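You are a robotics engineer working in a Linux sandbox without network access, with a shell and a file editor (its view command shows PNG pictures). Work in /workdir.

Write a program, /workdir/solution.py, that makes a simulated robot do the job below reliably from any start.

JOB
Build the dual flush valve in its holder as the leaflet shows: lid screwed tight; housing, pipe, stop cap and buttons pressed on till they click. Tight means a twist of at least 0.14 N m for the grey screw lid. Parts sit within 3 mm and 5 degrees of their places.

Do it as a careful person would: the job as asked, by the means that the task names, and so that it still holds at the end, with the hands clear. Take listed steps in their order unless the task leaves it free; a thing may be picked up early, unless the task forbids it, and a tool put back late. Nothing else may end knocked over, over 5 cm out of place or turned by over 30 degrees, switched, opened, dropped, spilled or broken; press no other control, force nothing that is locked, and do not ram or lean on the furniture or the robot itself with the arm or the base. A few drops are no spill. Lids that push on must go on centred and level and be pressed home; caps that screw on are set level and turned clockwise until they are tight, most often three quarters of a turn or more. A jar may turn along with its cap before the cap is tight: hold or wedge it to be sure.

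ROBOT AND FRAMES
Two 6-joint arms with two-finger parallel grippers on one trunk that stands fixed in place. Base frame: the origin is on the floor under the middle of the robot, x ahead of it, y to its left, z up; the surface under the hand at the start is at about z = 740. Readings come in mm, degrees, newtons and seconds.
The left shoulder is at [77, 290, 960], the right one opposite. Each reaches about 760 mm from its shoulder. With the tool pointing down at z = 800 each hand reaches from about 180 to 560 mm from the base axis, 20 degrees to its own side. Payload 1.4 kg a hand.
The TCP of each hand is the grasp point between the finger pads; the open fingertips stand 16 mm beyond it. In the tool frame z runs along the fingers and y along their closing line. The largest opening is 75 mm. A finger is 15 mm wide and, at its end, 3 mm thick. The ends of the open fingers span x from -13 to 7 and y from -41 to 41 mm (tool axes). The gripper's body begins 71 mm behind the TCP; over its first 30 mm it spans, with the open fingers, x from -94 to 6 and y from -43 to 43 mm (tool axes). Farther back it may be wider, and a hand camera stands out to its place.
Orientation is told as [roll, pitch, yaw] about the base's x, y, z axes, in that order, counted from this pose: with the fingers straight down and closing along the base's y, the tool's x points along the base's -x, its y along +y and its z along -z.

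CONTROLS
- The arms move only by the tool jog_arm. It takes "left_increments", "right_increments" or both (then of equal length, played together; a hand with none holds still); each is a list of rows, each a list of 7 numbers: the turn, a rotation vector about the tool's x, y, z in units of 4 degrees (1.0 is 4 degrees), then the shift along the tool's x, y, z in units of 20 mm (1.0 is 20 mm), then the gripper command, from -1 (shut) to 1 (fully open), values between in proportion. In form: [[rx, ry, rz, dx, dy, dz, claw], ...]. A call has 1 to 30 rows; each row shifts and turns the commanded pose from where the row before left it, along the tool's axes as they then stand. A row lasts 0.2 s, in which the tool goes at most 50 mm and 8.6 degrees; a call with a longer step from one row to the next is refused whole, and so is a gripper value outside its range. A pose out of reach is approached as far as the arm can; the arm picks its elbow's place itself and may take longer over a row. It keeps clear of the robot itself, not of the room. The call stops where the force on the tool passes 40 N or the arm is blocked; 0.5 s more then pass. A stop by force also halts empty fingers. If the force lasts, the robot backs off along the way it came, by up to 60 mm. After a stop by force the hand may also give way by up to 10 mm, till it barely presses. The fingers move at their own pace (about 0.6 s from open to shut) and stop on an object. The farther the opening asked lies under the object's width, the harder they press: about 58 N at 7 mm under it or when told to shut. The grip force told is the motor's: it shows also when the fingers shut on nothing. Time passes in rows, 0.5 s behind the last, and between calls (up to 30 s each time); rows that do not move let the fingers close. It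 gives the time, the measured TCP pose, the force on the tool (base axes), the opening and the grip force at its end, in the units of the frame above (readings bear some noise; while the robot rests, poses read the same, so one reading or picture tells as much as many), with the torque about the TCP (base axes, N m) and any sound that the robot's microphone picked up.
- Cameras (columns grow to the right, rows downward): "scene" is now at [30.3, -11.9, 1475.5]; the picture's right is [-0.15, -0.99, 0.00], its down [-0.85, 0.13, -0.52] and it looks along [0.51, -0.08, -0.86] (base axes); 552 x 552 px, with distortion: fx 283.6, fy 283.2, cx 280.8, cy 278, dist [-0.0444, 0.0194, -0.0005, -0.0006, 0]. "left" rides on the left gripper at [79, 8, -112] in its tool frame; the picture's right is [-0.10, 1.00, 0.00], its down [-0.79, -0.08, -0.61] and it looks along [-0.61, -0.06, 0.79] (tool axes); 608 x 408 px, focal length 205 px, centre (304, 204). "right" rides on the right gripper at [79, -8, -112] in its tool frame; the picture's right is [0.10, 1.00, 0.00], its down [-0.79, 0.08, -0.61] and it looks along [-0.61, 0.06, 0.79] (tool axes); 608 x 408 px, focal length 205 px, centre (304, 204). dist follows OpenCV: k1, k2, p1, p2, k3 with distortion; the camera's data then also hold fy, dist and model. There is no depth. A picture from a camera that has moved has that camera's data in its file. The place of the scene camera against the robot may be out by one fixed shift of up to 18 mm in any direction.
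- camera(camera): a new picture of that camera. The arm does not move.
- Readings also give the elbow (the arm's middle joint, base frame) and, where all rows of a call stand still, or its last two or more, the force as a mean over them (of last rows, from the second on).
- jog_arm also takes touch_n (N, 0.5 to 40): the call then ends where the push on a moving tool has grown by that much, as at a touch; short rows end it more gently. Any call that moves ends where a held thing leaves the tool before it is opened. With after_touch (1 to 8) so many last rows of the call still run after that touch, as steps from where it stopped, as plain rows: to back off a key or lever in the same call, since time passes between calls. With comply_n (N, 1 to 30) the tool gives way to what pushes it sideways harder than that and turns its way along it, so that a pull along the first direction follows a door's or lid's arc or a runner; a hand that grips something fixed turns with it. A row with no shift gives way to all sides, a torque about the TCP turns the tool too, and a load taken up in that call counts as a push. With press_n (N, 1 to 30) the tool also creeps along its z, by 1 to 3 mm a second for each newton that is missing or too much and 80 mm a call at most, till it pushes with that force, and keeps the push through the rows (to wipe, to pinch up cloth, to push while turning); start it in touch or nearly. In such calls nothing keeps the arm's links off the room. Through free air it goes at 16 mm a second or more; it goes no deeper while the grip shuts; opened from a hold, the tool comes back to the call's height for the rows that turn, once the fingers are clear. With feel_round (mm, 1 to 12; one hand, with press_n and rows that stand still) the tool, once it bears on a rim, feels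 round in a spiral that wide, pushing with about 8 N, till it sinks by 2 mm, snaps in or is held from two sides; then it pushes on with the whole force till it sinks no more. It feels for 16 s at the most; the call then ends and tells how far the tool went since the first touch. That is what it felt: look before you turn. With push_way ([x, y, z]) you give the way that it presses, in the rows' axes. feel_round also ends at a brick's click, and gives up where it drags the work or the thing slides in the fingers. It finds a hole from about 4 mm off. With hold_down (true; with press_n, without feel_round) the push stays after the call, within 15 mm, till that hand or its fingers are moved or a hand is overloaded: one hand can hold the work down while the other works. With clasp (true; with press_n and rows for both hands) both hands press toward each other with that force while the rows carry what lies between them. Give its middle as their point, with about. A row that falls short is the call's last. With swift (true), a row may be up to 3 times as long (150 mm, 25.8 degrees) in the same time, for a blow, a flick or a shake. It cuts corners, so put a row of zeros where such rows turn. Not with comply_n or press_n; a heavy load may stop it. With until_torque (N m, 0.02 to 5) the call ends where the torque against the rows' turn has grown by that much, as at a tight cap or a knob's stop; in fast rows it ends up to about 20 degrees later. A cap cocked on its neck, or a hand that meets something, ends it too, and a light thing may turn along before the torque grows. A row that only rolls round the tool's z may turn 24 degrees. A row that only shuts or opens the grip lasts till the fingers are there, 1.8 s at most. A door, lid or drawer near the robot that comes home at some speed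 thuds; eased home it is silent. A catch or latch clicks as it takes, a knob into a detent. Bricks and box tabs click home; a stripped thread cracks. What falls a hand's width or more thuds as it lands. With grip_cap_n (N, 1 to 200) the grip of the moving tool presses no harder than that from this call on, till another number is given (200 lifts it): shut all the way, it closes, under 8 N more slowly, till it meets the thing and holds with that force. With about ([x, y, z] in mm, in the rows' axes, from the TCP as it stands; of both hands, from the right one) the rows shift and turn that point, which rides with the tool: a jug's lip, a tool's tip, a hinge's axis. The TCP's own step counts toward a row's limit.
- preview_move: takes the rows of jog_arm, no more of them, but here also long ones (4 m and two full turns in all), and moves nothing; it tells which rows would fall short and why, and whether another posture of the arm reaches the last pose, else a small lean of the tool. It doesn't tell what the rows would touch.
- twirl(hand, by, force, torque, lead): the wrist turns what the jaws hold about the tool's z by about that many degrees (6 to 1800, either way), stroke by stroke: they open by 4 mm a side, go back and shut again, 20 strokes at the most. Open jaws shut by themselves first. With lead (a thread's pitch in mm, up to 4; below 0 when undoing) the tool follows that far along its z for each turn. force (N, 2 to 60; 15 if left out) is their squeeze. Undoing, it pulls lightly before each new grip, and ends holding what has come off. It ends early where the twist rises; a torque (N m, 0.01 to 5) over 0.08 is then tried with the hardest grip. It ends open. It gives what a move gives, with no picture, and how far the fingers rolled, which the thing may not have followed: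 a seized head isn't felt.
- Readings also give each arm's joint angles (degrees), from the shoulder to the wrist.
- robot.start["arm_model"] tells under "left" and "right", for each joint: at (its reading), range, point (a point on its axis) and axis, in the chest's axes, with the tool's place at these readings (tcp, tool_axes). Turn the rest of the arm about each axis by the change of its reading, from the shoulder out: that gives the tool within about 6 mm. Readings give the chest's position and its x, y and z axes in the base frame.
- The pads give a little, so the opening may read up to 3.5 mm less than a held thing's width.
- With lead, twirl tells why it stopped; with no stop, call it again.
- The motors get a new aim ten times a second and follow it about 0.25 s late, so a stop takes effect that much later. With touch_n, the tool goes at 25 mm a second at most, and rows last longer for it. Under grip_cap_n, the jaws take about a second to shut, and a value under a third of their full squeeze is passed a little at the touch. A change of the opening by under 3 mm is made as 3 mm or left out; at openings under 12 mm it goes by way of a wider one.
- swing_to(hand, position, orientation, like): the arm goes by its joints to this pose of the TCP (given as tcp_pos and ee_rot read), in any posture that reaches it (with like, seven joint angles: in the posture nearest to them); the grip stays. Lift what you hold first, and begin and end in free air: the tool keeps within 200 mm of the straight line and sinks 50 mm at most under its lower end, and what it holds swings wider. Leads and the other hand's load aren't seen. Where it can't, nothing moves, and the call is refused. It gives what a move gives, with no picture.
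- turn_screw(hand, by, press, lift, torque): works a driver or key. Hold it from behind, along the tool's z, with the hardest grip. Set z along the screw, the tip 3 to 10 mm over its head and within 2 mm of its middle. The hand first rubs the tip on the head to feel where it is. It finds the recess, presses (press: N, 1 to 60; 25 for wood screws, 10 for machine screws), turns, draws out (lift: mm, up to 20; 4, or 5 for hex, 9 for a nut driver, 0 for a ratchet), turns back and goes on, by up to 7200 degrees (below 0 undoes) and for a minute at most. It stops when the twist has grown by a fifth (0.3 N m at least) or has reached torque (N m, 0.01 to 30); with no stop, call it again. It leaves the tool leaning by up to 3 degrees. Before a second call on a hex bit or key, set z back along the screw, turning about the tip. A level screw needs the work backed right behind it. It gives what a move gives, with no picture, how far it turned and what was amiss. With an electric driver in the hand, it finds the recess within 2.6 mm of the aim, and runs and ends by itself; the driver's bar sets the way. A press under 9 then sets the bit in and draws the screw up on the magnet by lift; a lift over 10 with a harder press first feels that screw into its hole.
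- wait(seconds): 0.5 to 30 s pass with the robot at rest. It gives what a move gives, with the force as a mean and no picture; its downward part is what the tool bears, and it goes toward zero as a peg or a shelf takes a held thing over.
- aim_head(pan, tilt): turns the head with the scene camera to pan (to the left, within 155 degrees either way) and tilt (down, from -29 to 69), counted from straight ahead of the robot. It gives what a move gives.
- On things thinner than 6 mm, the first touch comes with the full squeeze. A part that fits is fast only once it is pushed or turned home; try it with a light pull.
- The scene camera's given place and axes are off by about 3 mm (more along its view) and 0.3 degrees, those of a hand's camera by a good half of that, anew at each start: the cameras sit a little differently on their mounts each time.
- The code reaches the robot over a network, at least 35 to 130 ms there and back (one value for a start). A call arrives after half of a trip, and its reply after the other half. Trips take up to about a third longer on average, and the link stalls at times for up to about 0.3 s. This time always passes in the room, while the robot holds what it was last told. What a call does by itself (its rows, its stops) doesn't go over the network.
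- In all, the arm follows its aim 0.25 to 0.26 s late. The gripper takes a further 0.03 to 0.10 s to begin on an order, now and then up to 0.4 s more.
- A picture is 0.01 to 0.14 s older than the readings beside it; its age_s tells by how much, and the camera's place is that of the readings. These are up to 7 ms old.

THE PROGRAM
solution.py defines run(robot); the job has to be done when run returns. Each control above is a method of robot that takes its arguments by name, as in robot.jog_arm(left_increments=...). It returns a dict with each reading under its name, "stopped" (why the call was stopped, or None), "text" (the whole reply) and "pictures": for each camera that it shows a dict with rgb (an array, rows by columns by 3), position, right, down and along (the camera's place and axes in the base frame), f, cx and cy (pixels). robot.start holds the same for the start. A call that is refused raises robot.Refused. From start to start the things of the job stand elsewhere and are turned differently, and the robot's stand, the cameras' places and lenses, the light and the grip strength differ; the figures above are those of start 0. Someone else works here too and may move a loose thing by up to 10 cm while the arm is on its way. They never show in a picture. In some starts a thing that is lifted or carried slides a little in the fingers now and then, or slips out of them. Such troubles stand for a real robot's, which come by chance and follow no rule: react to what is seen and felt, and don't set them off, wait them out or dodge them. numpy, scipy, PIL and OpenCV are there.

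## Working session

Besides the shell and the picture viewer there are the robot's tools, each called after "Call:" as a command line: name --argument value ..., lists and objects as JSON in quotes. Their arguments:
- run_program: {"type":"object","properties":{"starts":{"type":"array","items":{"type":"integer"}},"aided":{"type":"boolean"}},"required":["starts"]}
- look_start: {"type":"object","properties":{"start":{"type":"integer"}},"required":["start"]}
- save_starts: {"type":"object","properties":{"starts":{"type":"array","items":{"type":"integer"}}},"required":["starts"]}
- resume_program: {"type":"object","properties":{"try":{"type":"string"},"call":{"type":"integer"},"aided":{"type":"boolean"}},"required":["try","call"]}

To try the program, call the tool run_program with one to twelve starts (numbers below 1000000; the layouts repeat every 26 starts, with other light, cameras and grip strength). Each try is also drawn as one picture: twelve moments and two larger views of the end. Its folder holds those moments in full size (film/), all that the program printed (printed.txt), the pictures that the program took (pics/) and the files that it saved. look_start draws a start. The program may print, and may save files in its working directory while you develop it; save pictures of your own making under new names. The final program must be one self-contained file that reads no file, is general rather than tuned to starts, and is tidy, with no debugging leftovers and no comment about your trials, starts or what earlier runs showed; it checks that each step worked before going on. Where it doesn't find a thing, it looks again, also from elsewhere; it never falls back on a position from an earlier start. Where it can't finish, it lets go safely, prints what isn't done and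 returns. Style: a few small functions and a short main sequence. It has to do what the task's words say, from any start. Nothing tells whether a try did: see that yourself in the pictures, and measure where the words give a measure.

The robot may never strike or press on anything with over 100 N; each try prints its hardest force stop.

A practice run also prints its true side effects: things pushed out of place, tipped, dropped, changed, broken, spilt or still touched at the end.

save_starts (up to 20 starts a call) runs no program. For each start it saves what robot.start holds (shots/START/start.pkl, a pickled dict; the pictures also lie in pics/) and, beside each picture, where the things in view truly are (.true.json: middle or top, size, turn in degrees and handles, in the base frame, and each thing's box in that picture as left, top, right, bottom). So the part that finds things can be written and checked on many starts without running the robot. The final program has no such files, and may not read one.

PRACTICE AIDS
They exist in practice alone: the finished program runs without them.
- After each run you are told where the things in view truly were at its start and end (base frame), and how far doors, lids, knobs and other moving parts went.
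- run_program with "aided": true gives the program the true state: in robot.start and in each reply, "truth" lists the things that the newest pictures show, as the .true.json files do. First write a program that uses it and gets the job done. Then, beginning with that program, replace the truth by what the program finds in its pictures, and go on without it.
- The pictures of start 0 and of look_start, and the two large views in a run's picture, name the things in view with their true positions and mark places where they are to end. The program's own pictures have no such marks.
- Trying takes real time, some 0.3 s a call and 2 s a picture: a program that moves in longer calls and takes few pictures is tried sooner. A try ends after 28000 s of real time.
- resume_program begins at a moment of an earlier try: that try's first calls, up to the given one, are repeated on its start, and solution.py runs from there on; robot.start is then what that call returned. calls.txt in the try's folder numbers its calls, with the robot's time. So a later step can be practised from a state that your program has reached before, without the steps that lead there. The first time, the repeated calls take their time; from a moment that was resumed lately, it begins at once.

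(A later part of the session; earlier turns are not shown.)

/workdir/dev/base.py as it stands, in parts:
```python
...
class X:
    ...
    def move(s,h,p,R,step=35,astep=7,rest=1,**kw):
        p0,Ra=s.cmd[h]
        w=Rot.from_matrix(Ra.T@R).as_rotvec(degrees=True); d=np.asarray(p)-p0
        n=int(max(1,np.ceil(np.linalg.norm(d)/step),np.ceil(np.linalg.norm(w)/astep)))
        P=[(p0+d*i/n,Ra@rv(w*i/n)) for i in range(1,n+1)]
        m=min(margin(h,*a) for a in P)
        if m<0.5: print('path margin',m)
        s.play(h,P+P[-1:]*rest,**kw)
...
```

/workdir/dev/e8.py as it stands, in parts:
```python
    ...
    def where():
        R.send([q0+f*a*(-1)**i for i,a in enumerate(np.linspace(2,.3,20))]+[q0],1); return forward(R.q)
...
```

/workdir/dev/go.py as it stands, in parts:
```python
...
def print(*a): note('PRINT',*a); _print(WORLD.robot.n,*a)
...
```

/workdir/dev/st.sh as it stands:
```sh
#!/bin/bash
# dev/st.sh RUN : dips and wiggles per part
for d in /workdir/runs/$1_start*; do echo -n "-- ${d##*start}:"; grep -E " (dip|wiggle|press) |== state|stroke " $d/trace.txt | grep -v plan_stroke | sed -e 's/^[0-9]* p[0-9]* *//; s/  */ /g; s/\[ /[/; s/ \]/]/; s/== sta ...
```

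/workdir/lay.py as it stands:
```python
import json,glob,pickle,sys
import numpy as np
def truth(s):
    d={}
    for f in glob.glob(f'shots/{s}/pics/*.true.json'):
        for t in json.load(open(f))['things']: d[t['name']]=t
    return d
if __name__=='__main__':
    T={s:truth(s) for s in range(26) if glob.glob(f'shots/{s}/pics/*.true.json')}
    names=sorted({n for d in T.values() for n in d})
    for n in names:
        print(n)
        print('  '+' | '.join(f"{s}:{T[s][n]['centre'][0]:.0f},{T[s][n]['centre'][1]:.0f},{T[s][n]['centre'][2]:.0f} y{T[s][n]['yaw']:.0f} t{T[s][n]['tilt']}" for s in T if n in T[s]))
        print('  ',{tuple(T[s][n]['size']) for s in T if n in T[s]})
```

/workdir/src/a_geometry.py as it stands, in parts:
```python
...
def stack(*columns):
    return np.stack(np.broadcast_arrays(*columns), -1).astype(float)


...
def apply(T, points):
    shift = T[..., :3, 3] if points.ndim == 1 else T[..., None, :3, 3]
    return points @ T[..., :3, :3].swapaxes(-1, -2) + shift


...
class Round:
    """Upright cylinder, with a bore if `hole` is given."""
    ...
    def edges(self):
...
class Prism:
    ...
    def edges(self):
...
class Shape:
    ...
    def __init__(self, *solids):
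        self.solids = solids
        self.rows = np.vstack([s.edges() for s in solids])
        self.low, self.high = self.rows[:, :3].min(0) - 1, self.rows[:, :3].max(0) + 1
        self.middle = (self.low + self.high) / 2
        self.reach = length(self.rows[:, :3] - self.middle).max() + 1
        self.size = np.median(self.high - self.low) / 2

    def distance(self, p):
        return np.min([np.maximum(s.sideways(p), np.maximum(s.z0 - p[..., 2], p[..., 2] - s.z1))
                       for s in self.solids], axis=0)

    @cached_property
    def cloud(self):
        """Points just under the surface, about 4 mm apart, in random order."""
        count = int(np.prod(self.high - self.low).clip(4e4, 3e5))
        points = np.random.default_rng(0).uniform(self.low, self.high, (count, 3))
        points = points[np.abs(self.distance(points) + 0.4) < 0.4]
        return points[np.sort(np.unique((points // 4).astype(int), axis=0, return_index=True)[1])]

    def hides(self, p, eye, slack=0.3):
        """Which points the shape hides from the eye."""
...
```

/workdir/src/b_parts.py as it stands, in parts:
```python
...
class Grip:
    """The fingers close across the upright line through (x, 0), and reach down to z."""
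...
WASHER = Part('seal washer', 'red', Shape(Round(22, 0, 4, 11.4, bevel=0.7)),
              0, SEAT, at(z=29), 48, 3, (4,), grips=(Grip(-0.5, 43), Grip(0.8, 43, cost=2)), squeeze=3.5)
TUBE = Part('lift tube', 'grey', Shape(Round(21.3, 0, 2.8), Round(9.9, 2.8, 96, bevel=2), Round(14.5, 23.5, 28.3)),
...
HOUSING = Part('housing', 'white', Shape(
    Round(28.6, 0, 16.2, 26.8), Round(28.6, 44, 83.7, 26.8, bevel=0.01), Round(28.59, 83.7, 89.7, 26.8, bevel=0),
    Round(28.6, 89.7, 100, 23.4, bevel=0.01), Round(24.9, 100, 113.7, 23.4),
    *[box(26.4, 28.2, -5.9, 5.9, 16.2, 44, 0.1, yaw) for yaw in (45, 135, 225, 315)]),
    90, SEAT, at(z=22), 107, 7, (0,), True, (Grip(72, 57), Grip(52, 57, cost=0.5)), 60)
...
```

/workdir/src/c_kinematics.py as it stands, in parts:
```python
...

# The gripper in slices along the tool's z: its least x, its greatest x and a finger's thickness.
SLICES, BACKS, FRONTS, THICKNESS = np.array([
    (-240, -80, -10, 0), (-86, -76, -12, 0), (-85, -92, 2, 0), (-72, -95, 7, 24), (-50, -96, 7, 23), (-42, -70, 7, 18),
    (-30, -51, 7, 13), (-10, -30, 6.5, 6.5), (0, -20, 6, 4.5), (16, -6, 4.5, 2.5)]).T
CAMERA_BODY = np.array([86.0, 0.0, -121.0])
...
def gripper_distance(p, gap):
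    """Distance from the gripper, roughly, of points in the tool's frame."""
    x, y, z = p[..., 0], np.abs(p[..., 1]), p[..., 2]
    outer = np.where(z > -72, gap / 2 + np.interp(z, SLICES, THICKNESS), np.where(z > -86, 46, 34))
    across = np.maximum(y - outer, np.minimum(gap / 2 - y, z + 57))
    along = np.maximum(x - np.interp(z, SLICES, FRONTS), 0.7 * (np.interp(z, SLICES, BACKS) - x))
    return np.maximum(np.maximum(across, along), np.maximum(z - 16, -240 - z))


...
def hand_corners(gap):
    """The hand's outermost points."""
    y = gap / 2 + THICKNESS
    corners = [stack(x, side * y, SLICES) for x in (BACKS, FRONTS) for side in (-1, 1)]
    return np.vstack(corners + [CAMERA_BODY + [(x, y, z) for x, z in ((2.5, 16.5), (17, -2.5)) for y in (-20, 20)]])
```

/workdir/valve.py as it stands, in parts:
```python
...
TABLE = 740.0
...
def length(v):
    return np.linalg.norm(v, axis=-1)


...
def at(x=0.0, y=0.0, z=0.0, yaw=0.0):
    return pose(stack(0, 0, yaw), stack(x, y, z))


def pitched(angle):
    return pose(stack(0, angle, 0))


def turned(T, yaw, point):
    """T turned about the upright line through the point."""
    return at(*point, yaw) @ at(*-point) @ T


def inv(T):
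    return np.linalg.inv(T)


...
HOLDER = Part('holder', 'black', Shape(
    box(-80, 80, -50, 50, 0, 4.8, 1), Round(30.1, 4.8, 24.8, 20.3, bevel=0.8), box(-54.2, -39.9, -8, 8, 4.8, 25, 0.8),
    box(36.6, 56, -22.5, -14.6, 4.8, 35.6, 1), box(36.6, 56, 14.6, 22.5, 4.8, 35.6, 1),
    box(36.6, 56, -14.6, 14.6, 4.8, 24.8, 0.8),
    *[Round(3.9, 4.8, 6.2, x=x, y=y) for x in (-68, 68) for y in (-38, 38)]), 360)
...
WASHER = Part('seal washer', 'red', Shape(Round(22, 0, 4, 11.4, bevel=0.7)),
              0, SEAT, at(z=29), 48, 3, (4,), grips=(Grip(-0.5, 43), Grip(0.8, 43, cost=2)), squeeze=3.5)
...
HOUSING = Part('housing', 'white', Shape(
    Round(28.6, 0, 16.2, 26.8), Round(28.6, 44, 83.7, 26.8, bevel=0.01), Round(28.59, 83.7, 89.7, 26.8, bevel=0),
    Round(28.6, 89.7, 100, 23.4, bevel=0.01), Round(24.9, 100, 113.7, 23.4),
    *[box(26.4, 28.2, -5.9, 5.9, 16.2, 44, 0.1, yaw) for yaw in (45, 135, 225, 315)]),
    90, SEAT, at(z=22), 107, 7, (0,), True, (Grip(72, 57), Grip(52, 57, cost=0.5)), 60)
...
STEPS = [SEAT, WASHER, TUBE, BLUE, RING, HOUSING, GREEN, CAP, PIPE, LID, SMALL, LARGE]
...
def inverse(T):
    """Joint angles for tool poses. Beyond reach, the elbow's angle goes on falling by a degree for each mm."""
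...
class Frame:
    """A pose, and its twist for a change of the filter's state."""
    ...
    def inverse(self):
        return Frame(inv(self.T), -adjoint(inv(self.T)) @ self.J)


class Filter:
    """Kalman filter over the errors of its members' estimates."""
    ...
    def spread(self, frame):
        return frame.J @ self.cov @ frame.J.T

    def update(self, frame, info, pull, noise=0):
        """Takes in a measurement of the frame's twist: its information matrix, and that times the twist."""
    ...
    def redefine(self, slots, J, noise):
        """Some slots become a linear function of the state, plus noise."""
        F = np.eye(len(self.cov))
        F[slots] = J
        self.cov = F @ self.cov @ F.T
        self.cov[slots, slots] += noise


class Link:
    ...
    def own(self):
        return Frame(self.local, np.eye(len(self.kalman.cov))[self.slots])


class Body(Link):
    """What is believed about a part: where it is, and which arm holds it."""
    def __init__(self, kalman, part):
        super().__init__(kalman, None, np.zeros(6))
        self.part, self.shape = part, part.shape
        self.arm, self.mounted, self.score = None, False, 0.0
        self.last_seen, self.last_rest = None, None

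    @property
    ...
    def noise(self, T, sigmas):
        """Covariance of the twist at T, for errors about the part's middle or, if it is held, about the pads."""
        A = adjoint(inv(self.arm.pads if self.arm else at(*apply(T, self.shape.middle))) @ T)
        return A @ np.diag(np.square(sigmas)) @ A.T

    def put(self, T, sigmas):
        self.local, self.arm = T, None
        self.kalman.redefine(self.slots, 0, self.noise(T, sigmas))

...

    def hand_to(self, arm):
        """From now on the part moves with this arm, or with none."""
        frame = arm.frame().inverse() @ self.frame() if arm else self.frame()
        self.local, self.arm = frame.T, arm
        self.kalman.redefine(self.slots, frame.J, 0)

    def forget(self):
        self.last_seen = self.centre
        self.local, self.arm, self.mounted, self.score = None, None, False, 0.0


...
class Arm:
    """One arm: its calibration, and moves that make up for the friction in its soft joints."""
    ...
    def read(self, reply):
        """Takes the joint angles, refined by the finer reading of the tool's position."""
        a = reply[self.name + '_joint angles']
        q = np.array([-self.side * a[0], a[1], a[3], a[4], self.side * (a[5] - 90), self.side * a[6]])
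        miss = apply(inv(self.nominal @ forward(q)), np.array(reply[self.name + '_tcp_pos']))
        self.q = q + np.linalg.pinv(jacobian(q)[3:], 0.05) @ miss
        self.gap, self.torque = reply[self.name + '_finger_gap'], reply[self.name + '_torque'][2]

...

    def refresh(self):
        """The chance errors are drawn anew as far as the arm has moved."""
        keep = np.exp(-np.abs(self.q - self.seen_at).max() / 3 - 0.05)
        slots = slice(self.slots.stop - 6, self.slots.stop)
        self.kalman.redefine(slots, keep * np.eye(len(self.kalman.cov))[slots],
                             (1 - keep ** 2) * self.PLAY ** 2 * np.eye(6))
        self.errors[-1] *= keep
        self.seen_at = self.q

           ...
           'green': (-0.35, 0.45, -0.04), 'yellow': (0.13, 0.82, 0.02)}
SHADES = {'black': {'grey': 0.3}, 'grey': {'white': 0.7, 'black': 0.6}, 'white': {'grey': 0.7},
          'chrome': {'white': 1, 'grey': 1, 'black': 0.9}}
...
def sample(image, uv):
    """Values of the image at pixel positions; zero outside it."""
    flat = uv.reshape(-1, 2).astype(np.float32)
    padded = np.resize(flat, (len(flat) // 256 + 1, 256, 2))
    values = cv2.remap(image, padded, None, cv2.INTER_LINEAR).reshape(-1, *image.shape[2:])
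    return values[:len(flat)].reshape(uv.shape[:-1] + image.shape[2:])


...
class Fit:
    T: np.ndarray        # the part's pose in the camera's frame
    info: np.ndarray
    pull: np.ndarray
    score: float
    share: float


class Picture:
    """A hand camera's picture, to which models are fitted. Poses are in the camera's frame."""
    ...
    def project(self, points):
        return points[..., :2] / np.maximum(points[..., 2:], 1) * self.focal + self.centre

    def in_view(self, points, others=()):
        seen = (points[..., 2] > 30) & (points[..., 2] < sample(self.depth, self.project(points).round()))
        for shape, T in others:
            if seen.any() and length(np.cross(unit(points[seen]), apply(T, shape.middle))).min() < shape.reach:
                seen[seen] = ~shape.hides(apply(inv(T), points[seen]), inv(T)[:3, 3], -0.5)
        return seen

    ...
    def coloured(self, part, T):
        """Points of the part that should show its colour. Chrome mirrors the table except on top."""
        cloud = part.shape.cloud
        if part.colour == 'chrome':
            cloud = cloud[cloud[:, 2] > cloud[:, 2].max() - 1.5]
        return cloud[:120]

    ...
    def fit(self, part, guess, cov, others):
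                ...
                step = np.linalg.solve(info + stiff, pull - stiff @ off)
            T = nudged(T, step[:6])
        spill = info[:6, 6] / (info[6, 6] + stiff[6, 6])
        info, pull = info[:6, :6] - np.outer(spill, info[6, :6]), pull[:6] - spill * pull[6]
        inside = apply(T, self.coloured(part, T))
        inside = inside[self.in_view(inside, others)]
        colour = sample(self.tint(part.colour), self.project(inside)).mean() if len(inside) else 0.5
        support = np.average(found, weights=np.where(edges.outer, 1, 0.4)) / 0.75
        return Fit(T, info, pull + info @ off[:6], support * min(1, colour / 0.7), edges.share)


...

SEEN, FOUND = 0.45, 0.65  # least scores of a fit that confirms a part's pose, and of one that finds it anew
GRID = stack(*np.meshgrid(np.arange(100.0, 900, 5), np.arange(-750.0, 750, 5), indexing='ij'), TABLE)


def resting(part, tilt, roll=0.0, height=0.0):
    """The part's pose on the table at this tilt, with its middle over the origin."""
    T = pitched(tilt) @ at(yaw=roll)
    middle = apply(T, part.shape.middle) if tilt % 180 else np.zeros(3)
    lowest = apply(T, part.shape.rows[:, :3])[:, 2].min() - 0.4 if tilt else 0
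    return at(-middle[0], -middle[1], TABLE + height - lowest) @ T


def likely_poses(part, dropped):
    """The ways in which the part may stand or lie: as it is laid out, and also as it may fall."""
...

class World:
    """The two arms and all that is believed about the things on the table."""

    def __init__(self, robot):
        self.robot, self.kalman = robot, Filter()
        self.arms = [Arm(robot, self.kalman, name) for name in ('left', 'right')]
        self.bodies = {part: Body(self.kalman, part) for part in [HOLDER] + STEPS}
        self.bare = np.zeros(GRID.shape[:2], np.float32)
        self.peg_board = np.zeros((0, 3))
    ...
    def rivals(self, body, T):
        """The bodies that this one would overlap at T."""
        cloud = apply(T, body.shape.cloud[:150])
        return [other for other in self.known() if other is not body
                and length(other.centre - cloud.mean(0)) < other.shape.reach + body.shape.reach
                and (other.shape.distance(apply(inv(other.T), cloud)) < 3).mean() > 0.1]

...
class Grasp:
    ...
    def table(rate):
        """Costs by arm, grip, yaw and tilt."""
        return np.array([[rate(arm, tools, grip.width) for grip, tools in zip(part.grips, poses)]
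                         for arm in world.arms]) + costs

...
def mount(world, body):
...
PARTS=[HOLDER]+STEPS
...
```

```bash
cd /workdir; dev/st.sh 024 900; cat dev/plans.py
```

```text
-- 1:| seat d[-0 -0.7 16.1] d[-1.3 0.8 11.3] w[-1.1 -0.1 -0.5] p | washer | tube d[-0.4 -0.4 40.7] d[-0.5 -0.7 39.6] p | blue d[-0.4 0.2 64.3] p | ring d[-1.8 0.1 30.8] | housing d[-1.2 0.2 2.6] w[-0.6 0 2] P | green d[0.2 0.3 56.7] d[-0.1 -1 59.2] w[-3.3 3.1 47.5] d[0 -0.7 58.1] d[0 -1.9 57.5] w[-2.8 1.4 51.3] w[-0.5 2.2 2.2] p | cap d[-0.1 0.5 7] d[-0.6 0.2 7.5] w[-1.4 -1.4 3.2] w[-0.7 -0.4 2.1] P | pipe 

-- 13:| seat d[-0.7 0.5 15.9] d[-0.1 0.3 10.6] p | washer | tube d[1.2 0.6 41.6] d[0.8 0.5 41.8] w[-2.6 -2.7 33] p | blue d[-1.4 -1.7 61.7] p | ring d[-1.4 -0.7 32.2] | housing d[1.5 5.8 14.5] 

-- 15:
-- 17:| seat d[-0.7 -0.3 11.1] p | washer | tube d[-1.5 0.5 38.5] p | blue d[-1.5 -0.2 61.5] p | ring d[-0.7 -0.8 31.1] | housing d[0.1 -1.4 2.7] w[0.4 0.2 1.9] P | green 

-- 23:| seat d[-0.8 0.1 10.4] p | washer 

-- 4:| seat d[0 -0 12.9] d[0.9 -2.3 19.4] w[5.4 -3.9 20.2] d[1.1 -3.9 18.5] d[-0.4 1.9 9.5] p | washer 

-- 5:| seat d[-0.3 -0.3 11.7] p | washer | tube d[0 -0.5 41.3] d[-1.1 -0.8 38.7] p | blue d[-0.4 -0.2 64.8] d[-1.9 -0.1 61.1] p | ring d[-0.2 0.4 31.7] | housing d[-0.7 0.2 5.4] d[1.1 0.3 7.4] w[-2 -1.7 1.9] P | green d[0.9 -0.2 56.7] d[-0.1 -0.3 55.3] p | cap d[-0.1 0.3 6.4] d[-1 0.1 7.3] w[-0.5 -1.9 4.8] P | pipe 

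-- 8:| seat d[-0.6 -0.2 12.2] p | washer 

"""offline planner test from truth: python dev/plans.py 0 1 2 ..."""
import sys; sys.path.insert(0,'/workdir')
from valve import *
import valve, json
from lay import truth
class R: start=pickle.load(open('/workdir/shots/0/start.pkl','rb')); n=0
HS=pickle.load(open('/workdir/dev/holders.pkl','rb'))
def setup(s):
    H=HS[s]; w=World(R); w.bodies[HOLDER].put(at(*H[:2],740,H[2]),[1]*6); T=truth(s)
    for n,t in T.items():
        if n in NAMES:
            p=NAMES[n]; P=at(*t['centre'][:2],0,t['yaw'])@resting(p,t['tilt'],0,t['foot_top_z'][0]-740 if p in(WASHER,PIPE) else 0)
            if p.symmetry==360: P=at(*(np.array(t['centre'])-apply(P,p.shape.middle))[:2])@P
            w.bodies[p].put(P,[1]*6)
    if 'peg board' in T and w.bodies[WASHER].known and w.bodies[PIPE].known:
        a,b=w.bodies[WASHER],w.bodies[PIPE]; w.peg_board=apply(at(*a.centre[:2],TABLE,heading(b.centre-a.centre)),PEG_BOARD.cloud)
    loc=apply(inv(bench(w)),GRID); w.bare[(np.abs(loc[...,0])<520)&(loc[...,1]>-215)&(loc[...,1]<np.where(np.abs(loc[...,0])<230,230,380))]=1
    for b in w.known(): w.bare[b.shape.distance(apply(inv(b.T),GRID+UP*3))<6]=0
    return w
def trial(s):
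    w=setup(s); out=[]; t0=time.time()
    for p in STEPS:
        b=w.bodies[p]; txt=p.name.split()[-1 if p not in(BLUE,GREEN,SMALL,LARGE) else 0][:4]+':'
        try:
            for k in range(5 if b.known else 0):
                g,rest=plan(w,b); tool=b.T@g.T; txt+=f'{g.arm.name[0]}{angle_between(tool[:3,2],-UP):.0f}'
                if rest is None: break
                txt+='>' if tilt_of(rest)<45 else '=>'; b.put(rest,[1]*6)
            if b.known:
                a=g.arm; b.arm,b.local,a.gap=a,inv(g.T),g.width; f=Fitting(w,b); b.arm=None
                tilt=angle_between(g.T[:3,2],-UP); txt+=(f'/{tilt:.0f}' if abs(tilt-angle_between(tool[:3,2],-UP))>3 else '')+(f'^{f.release}' if f.release>p.release[0] else '')
        except Trouble as e: txt+='FAIL'
        b.put(home(w,p),[1]*6); b.mounted=True
        if p is LID:
            try: g,sw=plan_stroke(w,b); txt+=f'({g.arm.name[0]}{angle_between(g.T[:3,2],-UP):.0f},{sw})'
            except Trouble: txt+='(FAIL)'
        out.append(txt)
    print(s,' '.join(out),round(time.time()-t0),flush=True)
if __name__=='__main__':
    for s in sys.argv[1:]: trial(int(s))
```

```bash
cd /workdir && cp -r src /tmp/src_024 && python - <<'E'
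import re
def sub(f,a,b):
    s=open(f).read(); assert s.count(a)==1,(f,a,s.count(a)); open(f,'w').write(s.replace(a,b))
f='src/a_geometry.py'
sub(f,'''        self.rows = np.vstack([s.edges() for s in solids])
        self.low,''','''        rows = np.vstack([s.edges() for s in solids])
        self.rows = rows[~self.seams(rows)]
        self.low,''')
sub(f,'''    @cached_property
    def cloud(self):''','''    def seams(self, rows):
        """Which edges don't show, as another solid carries a face on. Those with no bevel are painted, and do."""
        a, b, bevel = rows[:, 6:9], rows[:, 9:12], rows[:, 12:]
        corner = rows[:, :3] + bevel * (a + b)
        flush = [(self.distance(corner + 0.8 * on - 0.6 * out) < 0) & (self.distance(corner + 0.8 * on + 0.6 * out) > 0)
                 for on, out in ((a, b), (b, a))]
        return np.any(flush, axis=0) & (bevel[:, 0] > 0)

    @cached_property
    def cloud(self):''')
f='src/b_parts.py'
sub(f,'''    Round(28.6, 0, 16.2, 26.8), Round(28.6, 44, 83.7, 26.8, bevel=0.01), Round(28.59, 83.7, 89.7, 26.8, bevel=0),
    Round(28.6, 89.7, 100, 23.4, bevel=0.01), Round(24.9, 100, 113.7, 23.4),
''','''    Round(28.6, 0, 16.2, 26.8), Round(28.6, 44, 97, 26.8), Round(28.6, 83.7, 89.7, 27.9, bevel=0),
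    Round(28.6, 97, 100, 23.4), Round(24.9, 100, 113.7, 23.4),
''')
sub(f,"48, 3, (4,), grips=(Grip(-0.5, 43), Grip(0.8, 43, cost=2)), squeeze=3.5)","48, 3, (5,), grips=(Grip(-3, 43), Grip(0.8, 43, cost=2)), squeeze=4)")
f='src/c_kinematics.py'
sub(f,'''    (-240, -80, -10, 0), (-86, -76, -12, 0), (-85, -92, 2, 0), (-72, -95, 7, 24), (-50, -96, 7, 23), (-42, -70, 7, 18),
    (-30, -51, 7, 13), (-10, -30, 6.5, 6.5), (0, -20, 6, 4.5), (16, -6, 4.5, 2.5)]).T''','''    (-240, -80, -10, 34), (-180, -79, -11, 34), (-130, -77, -12, 34), (-86, -76, -12, 34), (-85, -92, 2, 46),
    (-72, -95, 7, 24), (-50, -96, 7, 23), (-42, -70, 7, 18), (-30, -51, 7, 13), (-10, -30, 6.5, 6.5), (0, -20, 6, 4.5),
    (16, -6, 4.5, 2.5)]).T''')
sub(f,"its least x, its greatest x and a finger's thickness.","its least x, its greatest x and half its width or a finger's thickness.")
sub(f,'''    outer = np.where(z > -72, gap / 2 + np.interp(z, SLICES, THICKNESS), np.where(z > -86, 46, 34))
''','''    outer = np.interp(z, SLICES, THICKNESS + gap / 2 * (SLICES > -80))
''')
sub(f,'''    y = gap / 2 + THICKNESS
    corners = [stack(x, side * y, SLICES) for x in (BACKS, FRONTS) for side in (-1, 1)]
    return np.vstack(corners + [CAMERA_BODY + [(x, y, z) for x, z in ((2.5, 16.5), (17, -2.5)) for y in (-20, 20)]])
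''','''    y = THICKNESS + gap / 2 * (SLICES > -80)
    corners = [stack(x, side * y, SLICES) for x in (BACKS, (BACKS + FRONTS) / 2, FRONTS) for side in (-1, 1)]
    return np.vstack(corners + [CAMERA_BODY + [(x, y, z) for x, z in ((2.5, 16.5), (17, -2.5)) for y in (-20, 20)]])


def trunk_distance(p):
    """Distance of points from the zone about the robot's chest and shoulders that it keeps its hands out of."""
    x, y, z = p[..., 0], np.abs(p[..., 1]), p[..., 2]
    chest = np.maximum(np.maximum(x - 166, y - 442), z - 860)
    return np.minimum(chest, np.maximum(np.hypot(x - 60, y - 300) - 70, z - 1080))
''')
E
sed -i '/^from scipy.optimize/,$d' /tmp/pr.py && python build.py && cat >> /tmp/pr.py <<'E'
for gap in (75,40):
    c=trunk_distance(apply(B,hand_corners(gap))).min(1); print(np.percentile(c,[0,1,5,25,50,75,90,95,99,100]),np.percentile(trunk_distance(apply(F,hand_corners(gap))).min(1),[0,1,5]))
for p in PARTS: print(p.name,len(p.shape.rows),sum(len(s.edges()) for s in p.shape.solids),end='; ')
E
python /tmp/pr.py
```

```text
[('right hand would fall short: row # (row #: the arm would meet the robo', 500), ('every row is in reach', 200)]
500 200
[-40.6 -34.6 -17.6  -4.6  -1.8  -0.1   1.2   2.    4.1  39. ] [-46.8 -40.6 -22.2]
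[-40.6 -34.6 -16.6  -1.7   6.7  11.8  14.6  15.8  18.5  54.9] [-46.8 -40.6 -16.1]
holder 1106 1170; valve seat 716 790; seal washer 168 168; lift tube 232 232; blue float 162 162; ring weight 140 140; housing 1224 1634; green float 102 102; stop cap 40 40; overflow pipe 96 96; screw lid 506 506; small button 124 124; large button 150 150; 
```

```bash
cd /workdir && cat > dev/ed.py <<'E'
def sub(f,a,b):
    f='/workdir/src/'+[x for x in __import__('os').listdir('/workdir/src') if x.startswith(f)][0]
    s=open(f).read(); assert s.count(a)==1,(f,a,s.count(a)); open(f,'w').write(s.replace(a,b))
def swap(f,start,end,new):
    """replace from `start` up to (not including) `end` (None: end of file)"""
    f='/workdir/src/'+[x for x in __import__('os').listdir('/workdir/src') if x.startswith(f)][0]
    s=open(f).read(); assert s.count(start)==1,(f,start,s.count(start)); i=s.index(start); j=len(s) if end is None else s.index(end,i+1)
    open(f,'w').write(s[:i]+new+s[j:])
E
PYTHONPATH=dev python - <<'E'
from ed import *
sub('f',"SHADES = {'black': {'grey': 0.3}, 'grey': {'white': 0.7, 'black': 0.6}, 'white': {'grey': 0.7},","SHADES = {'black': {'grey': 0.7}, 'grey': {'white': 0.7, 'black': 0.7}, 'white': {'grey': 0.7},")
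sub('f','''    score: float
    share: float
''','''    score: float         # how well the edges agree
    novelty: float       # the same, cut for a part that is largely hidden or off its colour
''')
sub('f',"return Fit(T, info, pull + info @ off[:6], support * min(1, colour / 0.7), edges.share)",
"""score = support * min(1, 0.55 + 0.65 * colour)
        return Fit(T, info, pull + info @ off[:6], score, score * min(1, 0.3 + edges.share) * min(1, 0.3 + colour))""")
sub('f',"    novelty: float       # the same, cut for a part that is largely hidden or off its colour","    proof: float         # the same, cut for a part that is largely hidden or off its colour")
sub('d','''        self.last_seen, self.last_rest = None, None
''','''        self.lost_at, self.last_rest = None, None
''')
sub('d','''    def hand_to(self, arm):''','''    def move(self, T, sigmas):
        """The part is found to be at T, this far from where it was believed to be."""
        frame = self.own() @ Frame(inv(self.T) @ T, 0)
        self.local = frame.T
        self.kalman.redefine(self.slots, frame.J, self.noise(T, sigmas))

    def hand_to(self, arm):''')
sub('d',"        self.last_seen = self.centre\n","        self.lost_at = self.T\n")
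swap('g',"SEEN, FOUND","def resting",'''SEEN, FOUND = 0.45, 0.65  # least scores of a fit that confirms a part's pose, and of one that finds it anew
GRID = stack(*np.meshgrid(np.arange(100.0, 900, 5), np.arange(-750.0, 750, 5), indexing='ij'), TABLE)

# How far a part may have moved unseen: degrees about x, y, z, then mm along them.
PUSHED = [0.1, 0.1, 8, 7, 7, 0.1]  # on the table
TIPPED = [10, 10, 8, 4, 4, 4]      # as it fell
SLID = [1, 8, 1, 3, 0.2, 5]        # in the fingers
STUCK = [3, 3, 2, 1, 1, 14]        # on its way home


''')
swap('g',"class World:",None,'''def lookalikes(body):
    """Other poses in which a resting part may look much the same: turned about its axis or end for end."""
    ends = [body.T, turned(body.T, 180, body.centre)] if body.part.symmetry else []
    rolls = (0, 22.5, 45, 67.5) if body.part is HOUSING else (0,)
    return [T @ at(yaw=roll) for T in ends for roll in rolls][1:]


def swung(body):
    """Poses of a held part that has swung far round between the pads."""
    pads = body.arm.pads
    return pads @ pitched(np.r_[-60:0:15, 15:61:15]) @ inv(pads) @ body.T


class World:
    """The two arms and all that is believed about the things on the table."""

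    def __init__(self, robot):
        self.robot, self.kalman = robot, Filter()
        self.arms = [Arm(robot, self.kalman, name) for name in ('left', 'right')]
        self.bodies = {part: Body(self.kalman, part) for part in [HOLDER] + STEPS}
        self.bare = np.zeros(GRID.shape[:2], np.float32)
        self.peg_board = np.zeros((0, 3))

    def known(self):
        return sorted((body for body in self.bodies.values() if body.known), key=lambda body: -body.shape.reach)

    def others(self, but, camera):
        return [(other.shape, inv(camera) @ other.T) for other in self.known() if other not in but]

    def shoot(self, arm):
        arm.refresh()
        return Picture(self.robot.camera(camera=arm.name)['pictures'][arm.name], arm)

    def fit(self, arm, picture, body, T, doubt=(0,) * 6):
        """Fits a known body from the guess T, with this doubt on top of the filter's own."""
        camera = arm.camera()
        cov = self.kalman.spread(camera.inverse() @ body.frame()) + body.roughness + body.noise(T, doubt)
        return picture.fit(body.part, inv(camera.T) @ T, cov, self.others([body], camera.T))

    def reconsider(self, arm, picture, body, doubt):
        """Moves the body to another pose if the picture clearly favours that."""
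        def score_after(score, guesses, doubt, gain):
            fits = [self.fit(arm, picture, body, T, doubt) for T in guesses if score + gain < 1]
            best = max(filter(None, fits), key=lambda fit: fit.score, default=None)
            if not best or best.score < max(FOUND - 0.1, score + gain):
                return score
            body.move(arm.camera().T @ best.T, doubt)
            return best.score

        fit = self.fit(arm, picture, body, body.T)
        score = score_after(fit.score if fit else 0, [body.T], doubt, 0.15)
        if doubt is PUSHED:
            score = score_after(score, lookalikes(body), doubt, 0.06)
            score_after(score, [body.T], TIPPED, 0.2)
        if doubt is SLID and score < SEEN:
            score_after(score, swung(body), doubt, 0.2)

    def track(self, arm, picture, body, doubt):
        """Follows a known body. Returns its score, or None if it is out of view or, like the held washer, deformed."""
        if length(body.centre - arm.camera().T[:3, 3]) > 300 + 8 * body.shape.reach or body.arm and body.part is WASHER:
            return None
        if doubt:
            self.reconsider(arm, picture, body, doubt)
        fit = self.fit(arm, picture, body, body.T)
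        if fit and fit.score > SEEN:
            frame = arm.camera().inverse() @ body.frame()
            sight = apply(frame.T, body.shape.middle)
            blur = (4 if body.arm else 1) * 0.3 / picture.focal / body.shape.size
            depth = np.r_[0, 0, 0, sight @ frame.T[:3, :3]] * length(sight) * blur
            self.kalman.update(frame, fit.info, fit.pull, body.roughness + np.outer(depth, depth))
        return fit and fit.score

    def candidates(self, picture, camera, body, poses):
        """The few poses on the table that best suit the colours: the part's own inside, the table's all round."""
        part, found, view = body.part, [], inv(camera)
        where = GRID[length(GRID - camera[:3, 3]) < 380 + 6 * body.shape.reach]
        tint = picture.tint(part.colour) * (picture.depth > 1e3)
        wood = np.maximum(picture.tint('wood'), 0.5 * (picture.depth < 1e3)).astype(np.float32)
        for T in poses:
            inside = apply(T, picture.coloured(part, T)[:48])
            spots = where - [0, 0, TABLE]
            for count in (3, 10):
                chance = sample(tint, picture.project(apply(view, spots[:, None] + inside[:count]))).mean(1)
                spots = spots[chance > 0.45]
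            if not len(spots):
                continue
            ways = at(yaw=np.arange(0, 360, 22.5))[:, :3, 0]
            around = inside[(inside @ ways.T).argmax(0)] + 9 * ways
            score = (sample(tint, picture.project(apply(view, spots[:, None] + inside))).mean(1)
                     + 0.7 * sample(wood, picture.project(apply(view, spots[:, None] + around))).mean(1))
            found += [(score[i], at(*spots[i]) @ T) for i in np.argsort(-score)[:12]]
        best = []
        for score, T in sorted(found, key=lambda item: -item[0]):
            marks = apply(T, part.shape.cloud[:12])
            if score > 0.9 and all(length(marks - other).mean() > 4 + 0.15 * part.shape.reach for other, _ in best):
                best.append((marks, T))
            if len(best) == 6:
                break
        return [T for _, T in best]

    def rivals(self, body, T):
        """The loose bodies that this one would overlap at T."""
        cloud = apply(T, body.shape.cloud[:150])
        return [other for other in self.known() if other is not body
                and length(other.centre - cloud.mean(0)) < other.shape.reach + body.shape.reach
                and (other.shape.distance(apply(inv(other.T), cloud)) < 1).mean() > 0.1]

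    def find(self, arm, picture, body, guesses, least, slack=(0,) * 6):
        """Fits the part from each guess, and takes the best fit if it proves more than `least`."""
        camera = arm.camera()
        doubt = np.sqrt(np.diag(self.kalman.spread(camera)))
        best = (least, None, None)
        for T in guesses:
            rivals = [] if body.part.base and self.is_over_home(body, T) else self.rivals(body, T)
            sight = apply(T, body.shape.middle) - camera.T[:3, 3]
            ray = np.r_[0, 0, 0, sight @ T[:3, :3] / sight[2] * min(doubt[3:].max(), 3 + 5 * doubt[:3].max())]
            cov = body.noise(T, np.hypot(slack, [0.7 * doubt[:3].max()] * 2 + [7, 4, 4, 1])) + np.outer(ray, ray)
            cov[2, 2] += 100 * (body.part is HOUSING)
            fit = picture.fit(body.part, inv(camera.T) @ T, cov, self.others([body] + rivals, camera.T))
            if fit and fit.proof > max([best[0]] + [other.score + 0.05 + other.mounted for other in rivals]):
                best = (fit.proof, fit, T, rivals)
        if best[1] is None:
            return False
        body.score, fit, T, rivals = best
        for other in rivals:
            other.forget()
        body.put(T, np.hypot(slack, [0.3, 0.3, 10, 50, 50, 0.4]))
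        self.kalman.cov[body.slots, body.slots][2, 2] += 200 * (body.part is HOUSING)
        self.kalman.update(camera.inverse() @ body.frame(), fit.info, fit.pull, 0.05 * np.eye(6))
        return True

    def home(self, part):
        return self.bodies[part.base].T @ part.place

    def is_over_home(self, body, T, within=12):
        return self.bodies[body.part.base].mounted and length((T - self.home(body.part))[:2, 3]) < within

    def search(self, arm, picture, body):
        """Searches the picture for a part. One that was lost may also lie askew, or hang on its way home."""
        part, lost, least = body.part, body.lost_at is not None, max(FOUND, body.score + 0.03)
        guesses = self.candidates(picture, arm.camera().T, body, likely_poses(part, lost))
        if self.find(arm, picture, body, guesses, least):
            self.find(arm, picture, body, lookalikes(body), body.score)
        elif lost and part.base and not body.known:
            if self.is_over_home(body, body.lost_at, 60):
                guesses += list(at(z=np.arange(0, part.entry + 6, 8)) @ self.home(part))
            self.find(arm, picture, body, guesses, least, TIPPED)

    def map_table(self, arm, picture):
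        points = apply(inv(arm.camera().T), GRID)
        near = picture.in_view(points) & (length(points) < 550)
        self.bare = np.maximum(self.bare, near * sample(picture.tint('wood', 2), picture.project(points)))

    def look(self, arm, seek=(), doubts=None):
        """Takes a picture, follows what is known and searches for the bodies in `seek`. Returns the scores."""
        picture = self.shoot(arm)
        scores = {body: self.track(arm, picture, body, (doubts or {}).get(body)) for body in self.known()}
        for body in seek:
            self.search(arm, picture, body)
        self.map_table(arm, picture)
        return scores
''')
sub('g','"""The loose bodies that this one would overlap at T."""','"""The bodies that this one would overlap at T."""')
sub('d','''        self.lost_at, self.last_rest = None, None
''','''        self.lost_at, self.last_rest = None, None
        self.roughness = np.diag(np.square([8 / self.shape.reach] * 3 + [0.15] * 3))  # of any fit to a picture
''')
sub('e','''    def refresh(self):''','''    def camera(self):
        return self.frame() @ self.mount.own()

    def refresh(self):''')
E
grep -n "home(world\|home(self.world\|last_seen" src/*.py | cut -c1-110
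```

```text
src/h_paths.py:155:    for turn in (0, 60, -60) if body.last_seen is not None else ():
src/h_paths.py:156:        arm = not body.known and view(world, np.r_[body.last_seen[:2], TABLE], 270, turn=tu
src/i_plans.py:55:def home(world, part):
src/i_plans.py:76:    blind = blindness(world, arm, at(z=part.snug + 5) @ tools, apply(home(world, part), UP *
src/i_plans.py:109:    give = table(lambda arm, tools, width: mounting(world, arm, part, home(world, part) @ t
src/j_handling.py:20:    return body.T[:3, 3] - home(world, body.part)[:3, 3]
src/j_handling.py:128:        tools = home(world, self.part) @ at(yaw=yaws) @ inv(body.local)
src/j_handling.py:135:        return at(z=z) @ home(self.world, self.part) @ at(yaw=self.yaw)
src/k_job.py:51:    body.put(home(world, LID), [0.5, 0.5, 4, 0.5, 0.5, 2])
```

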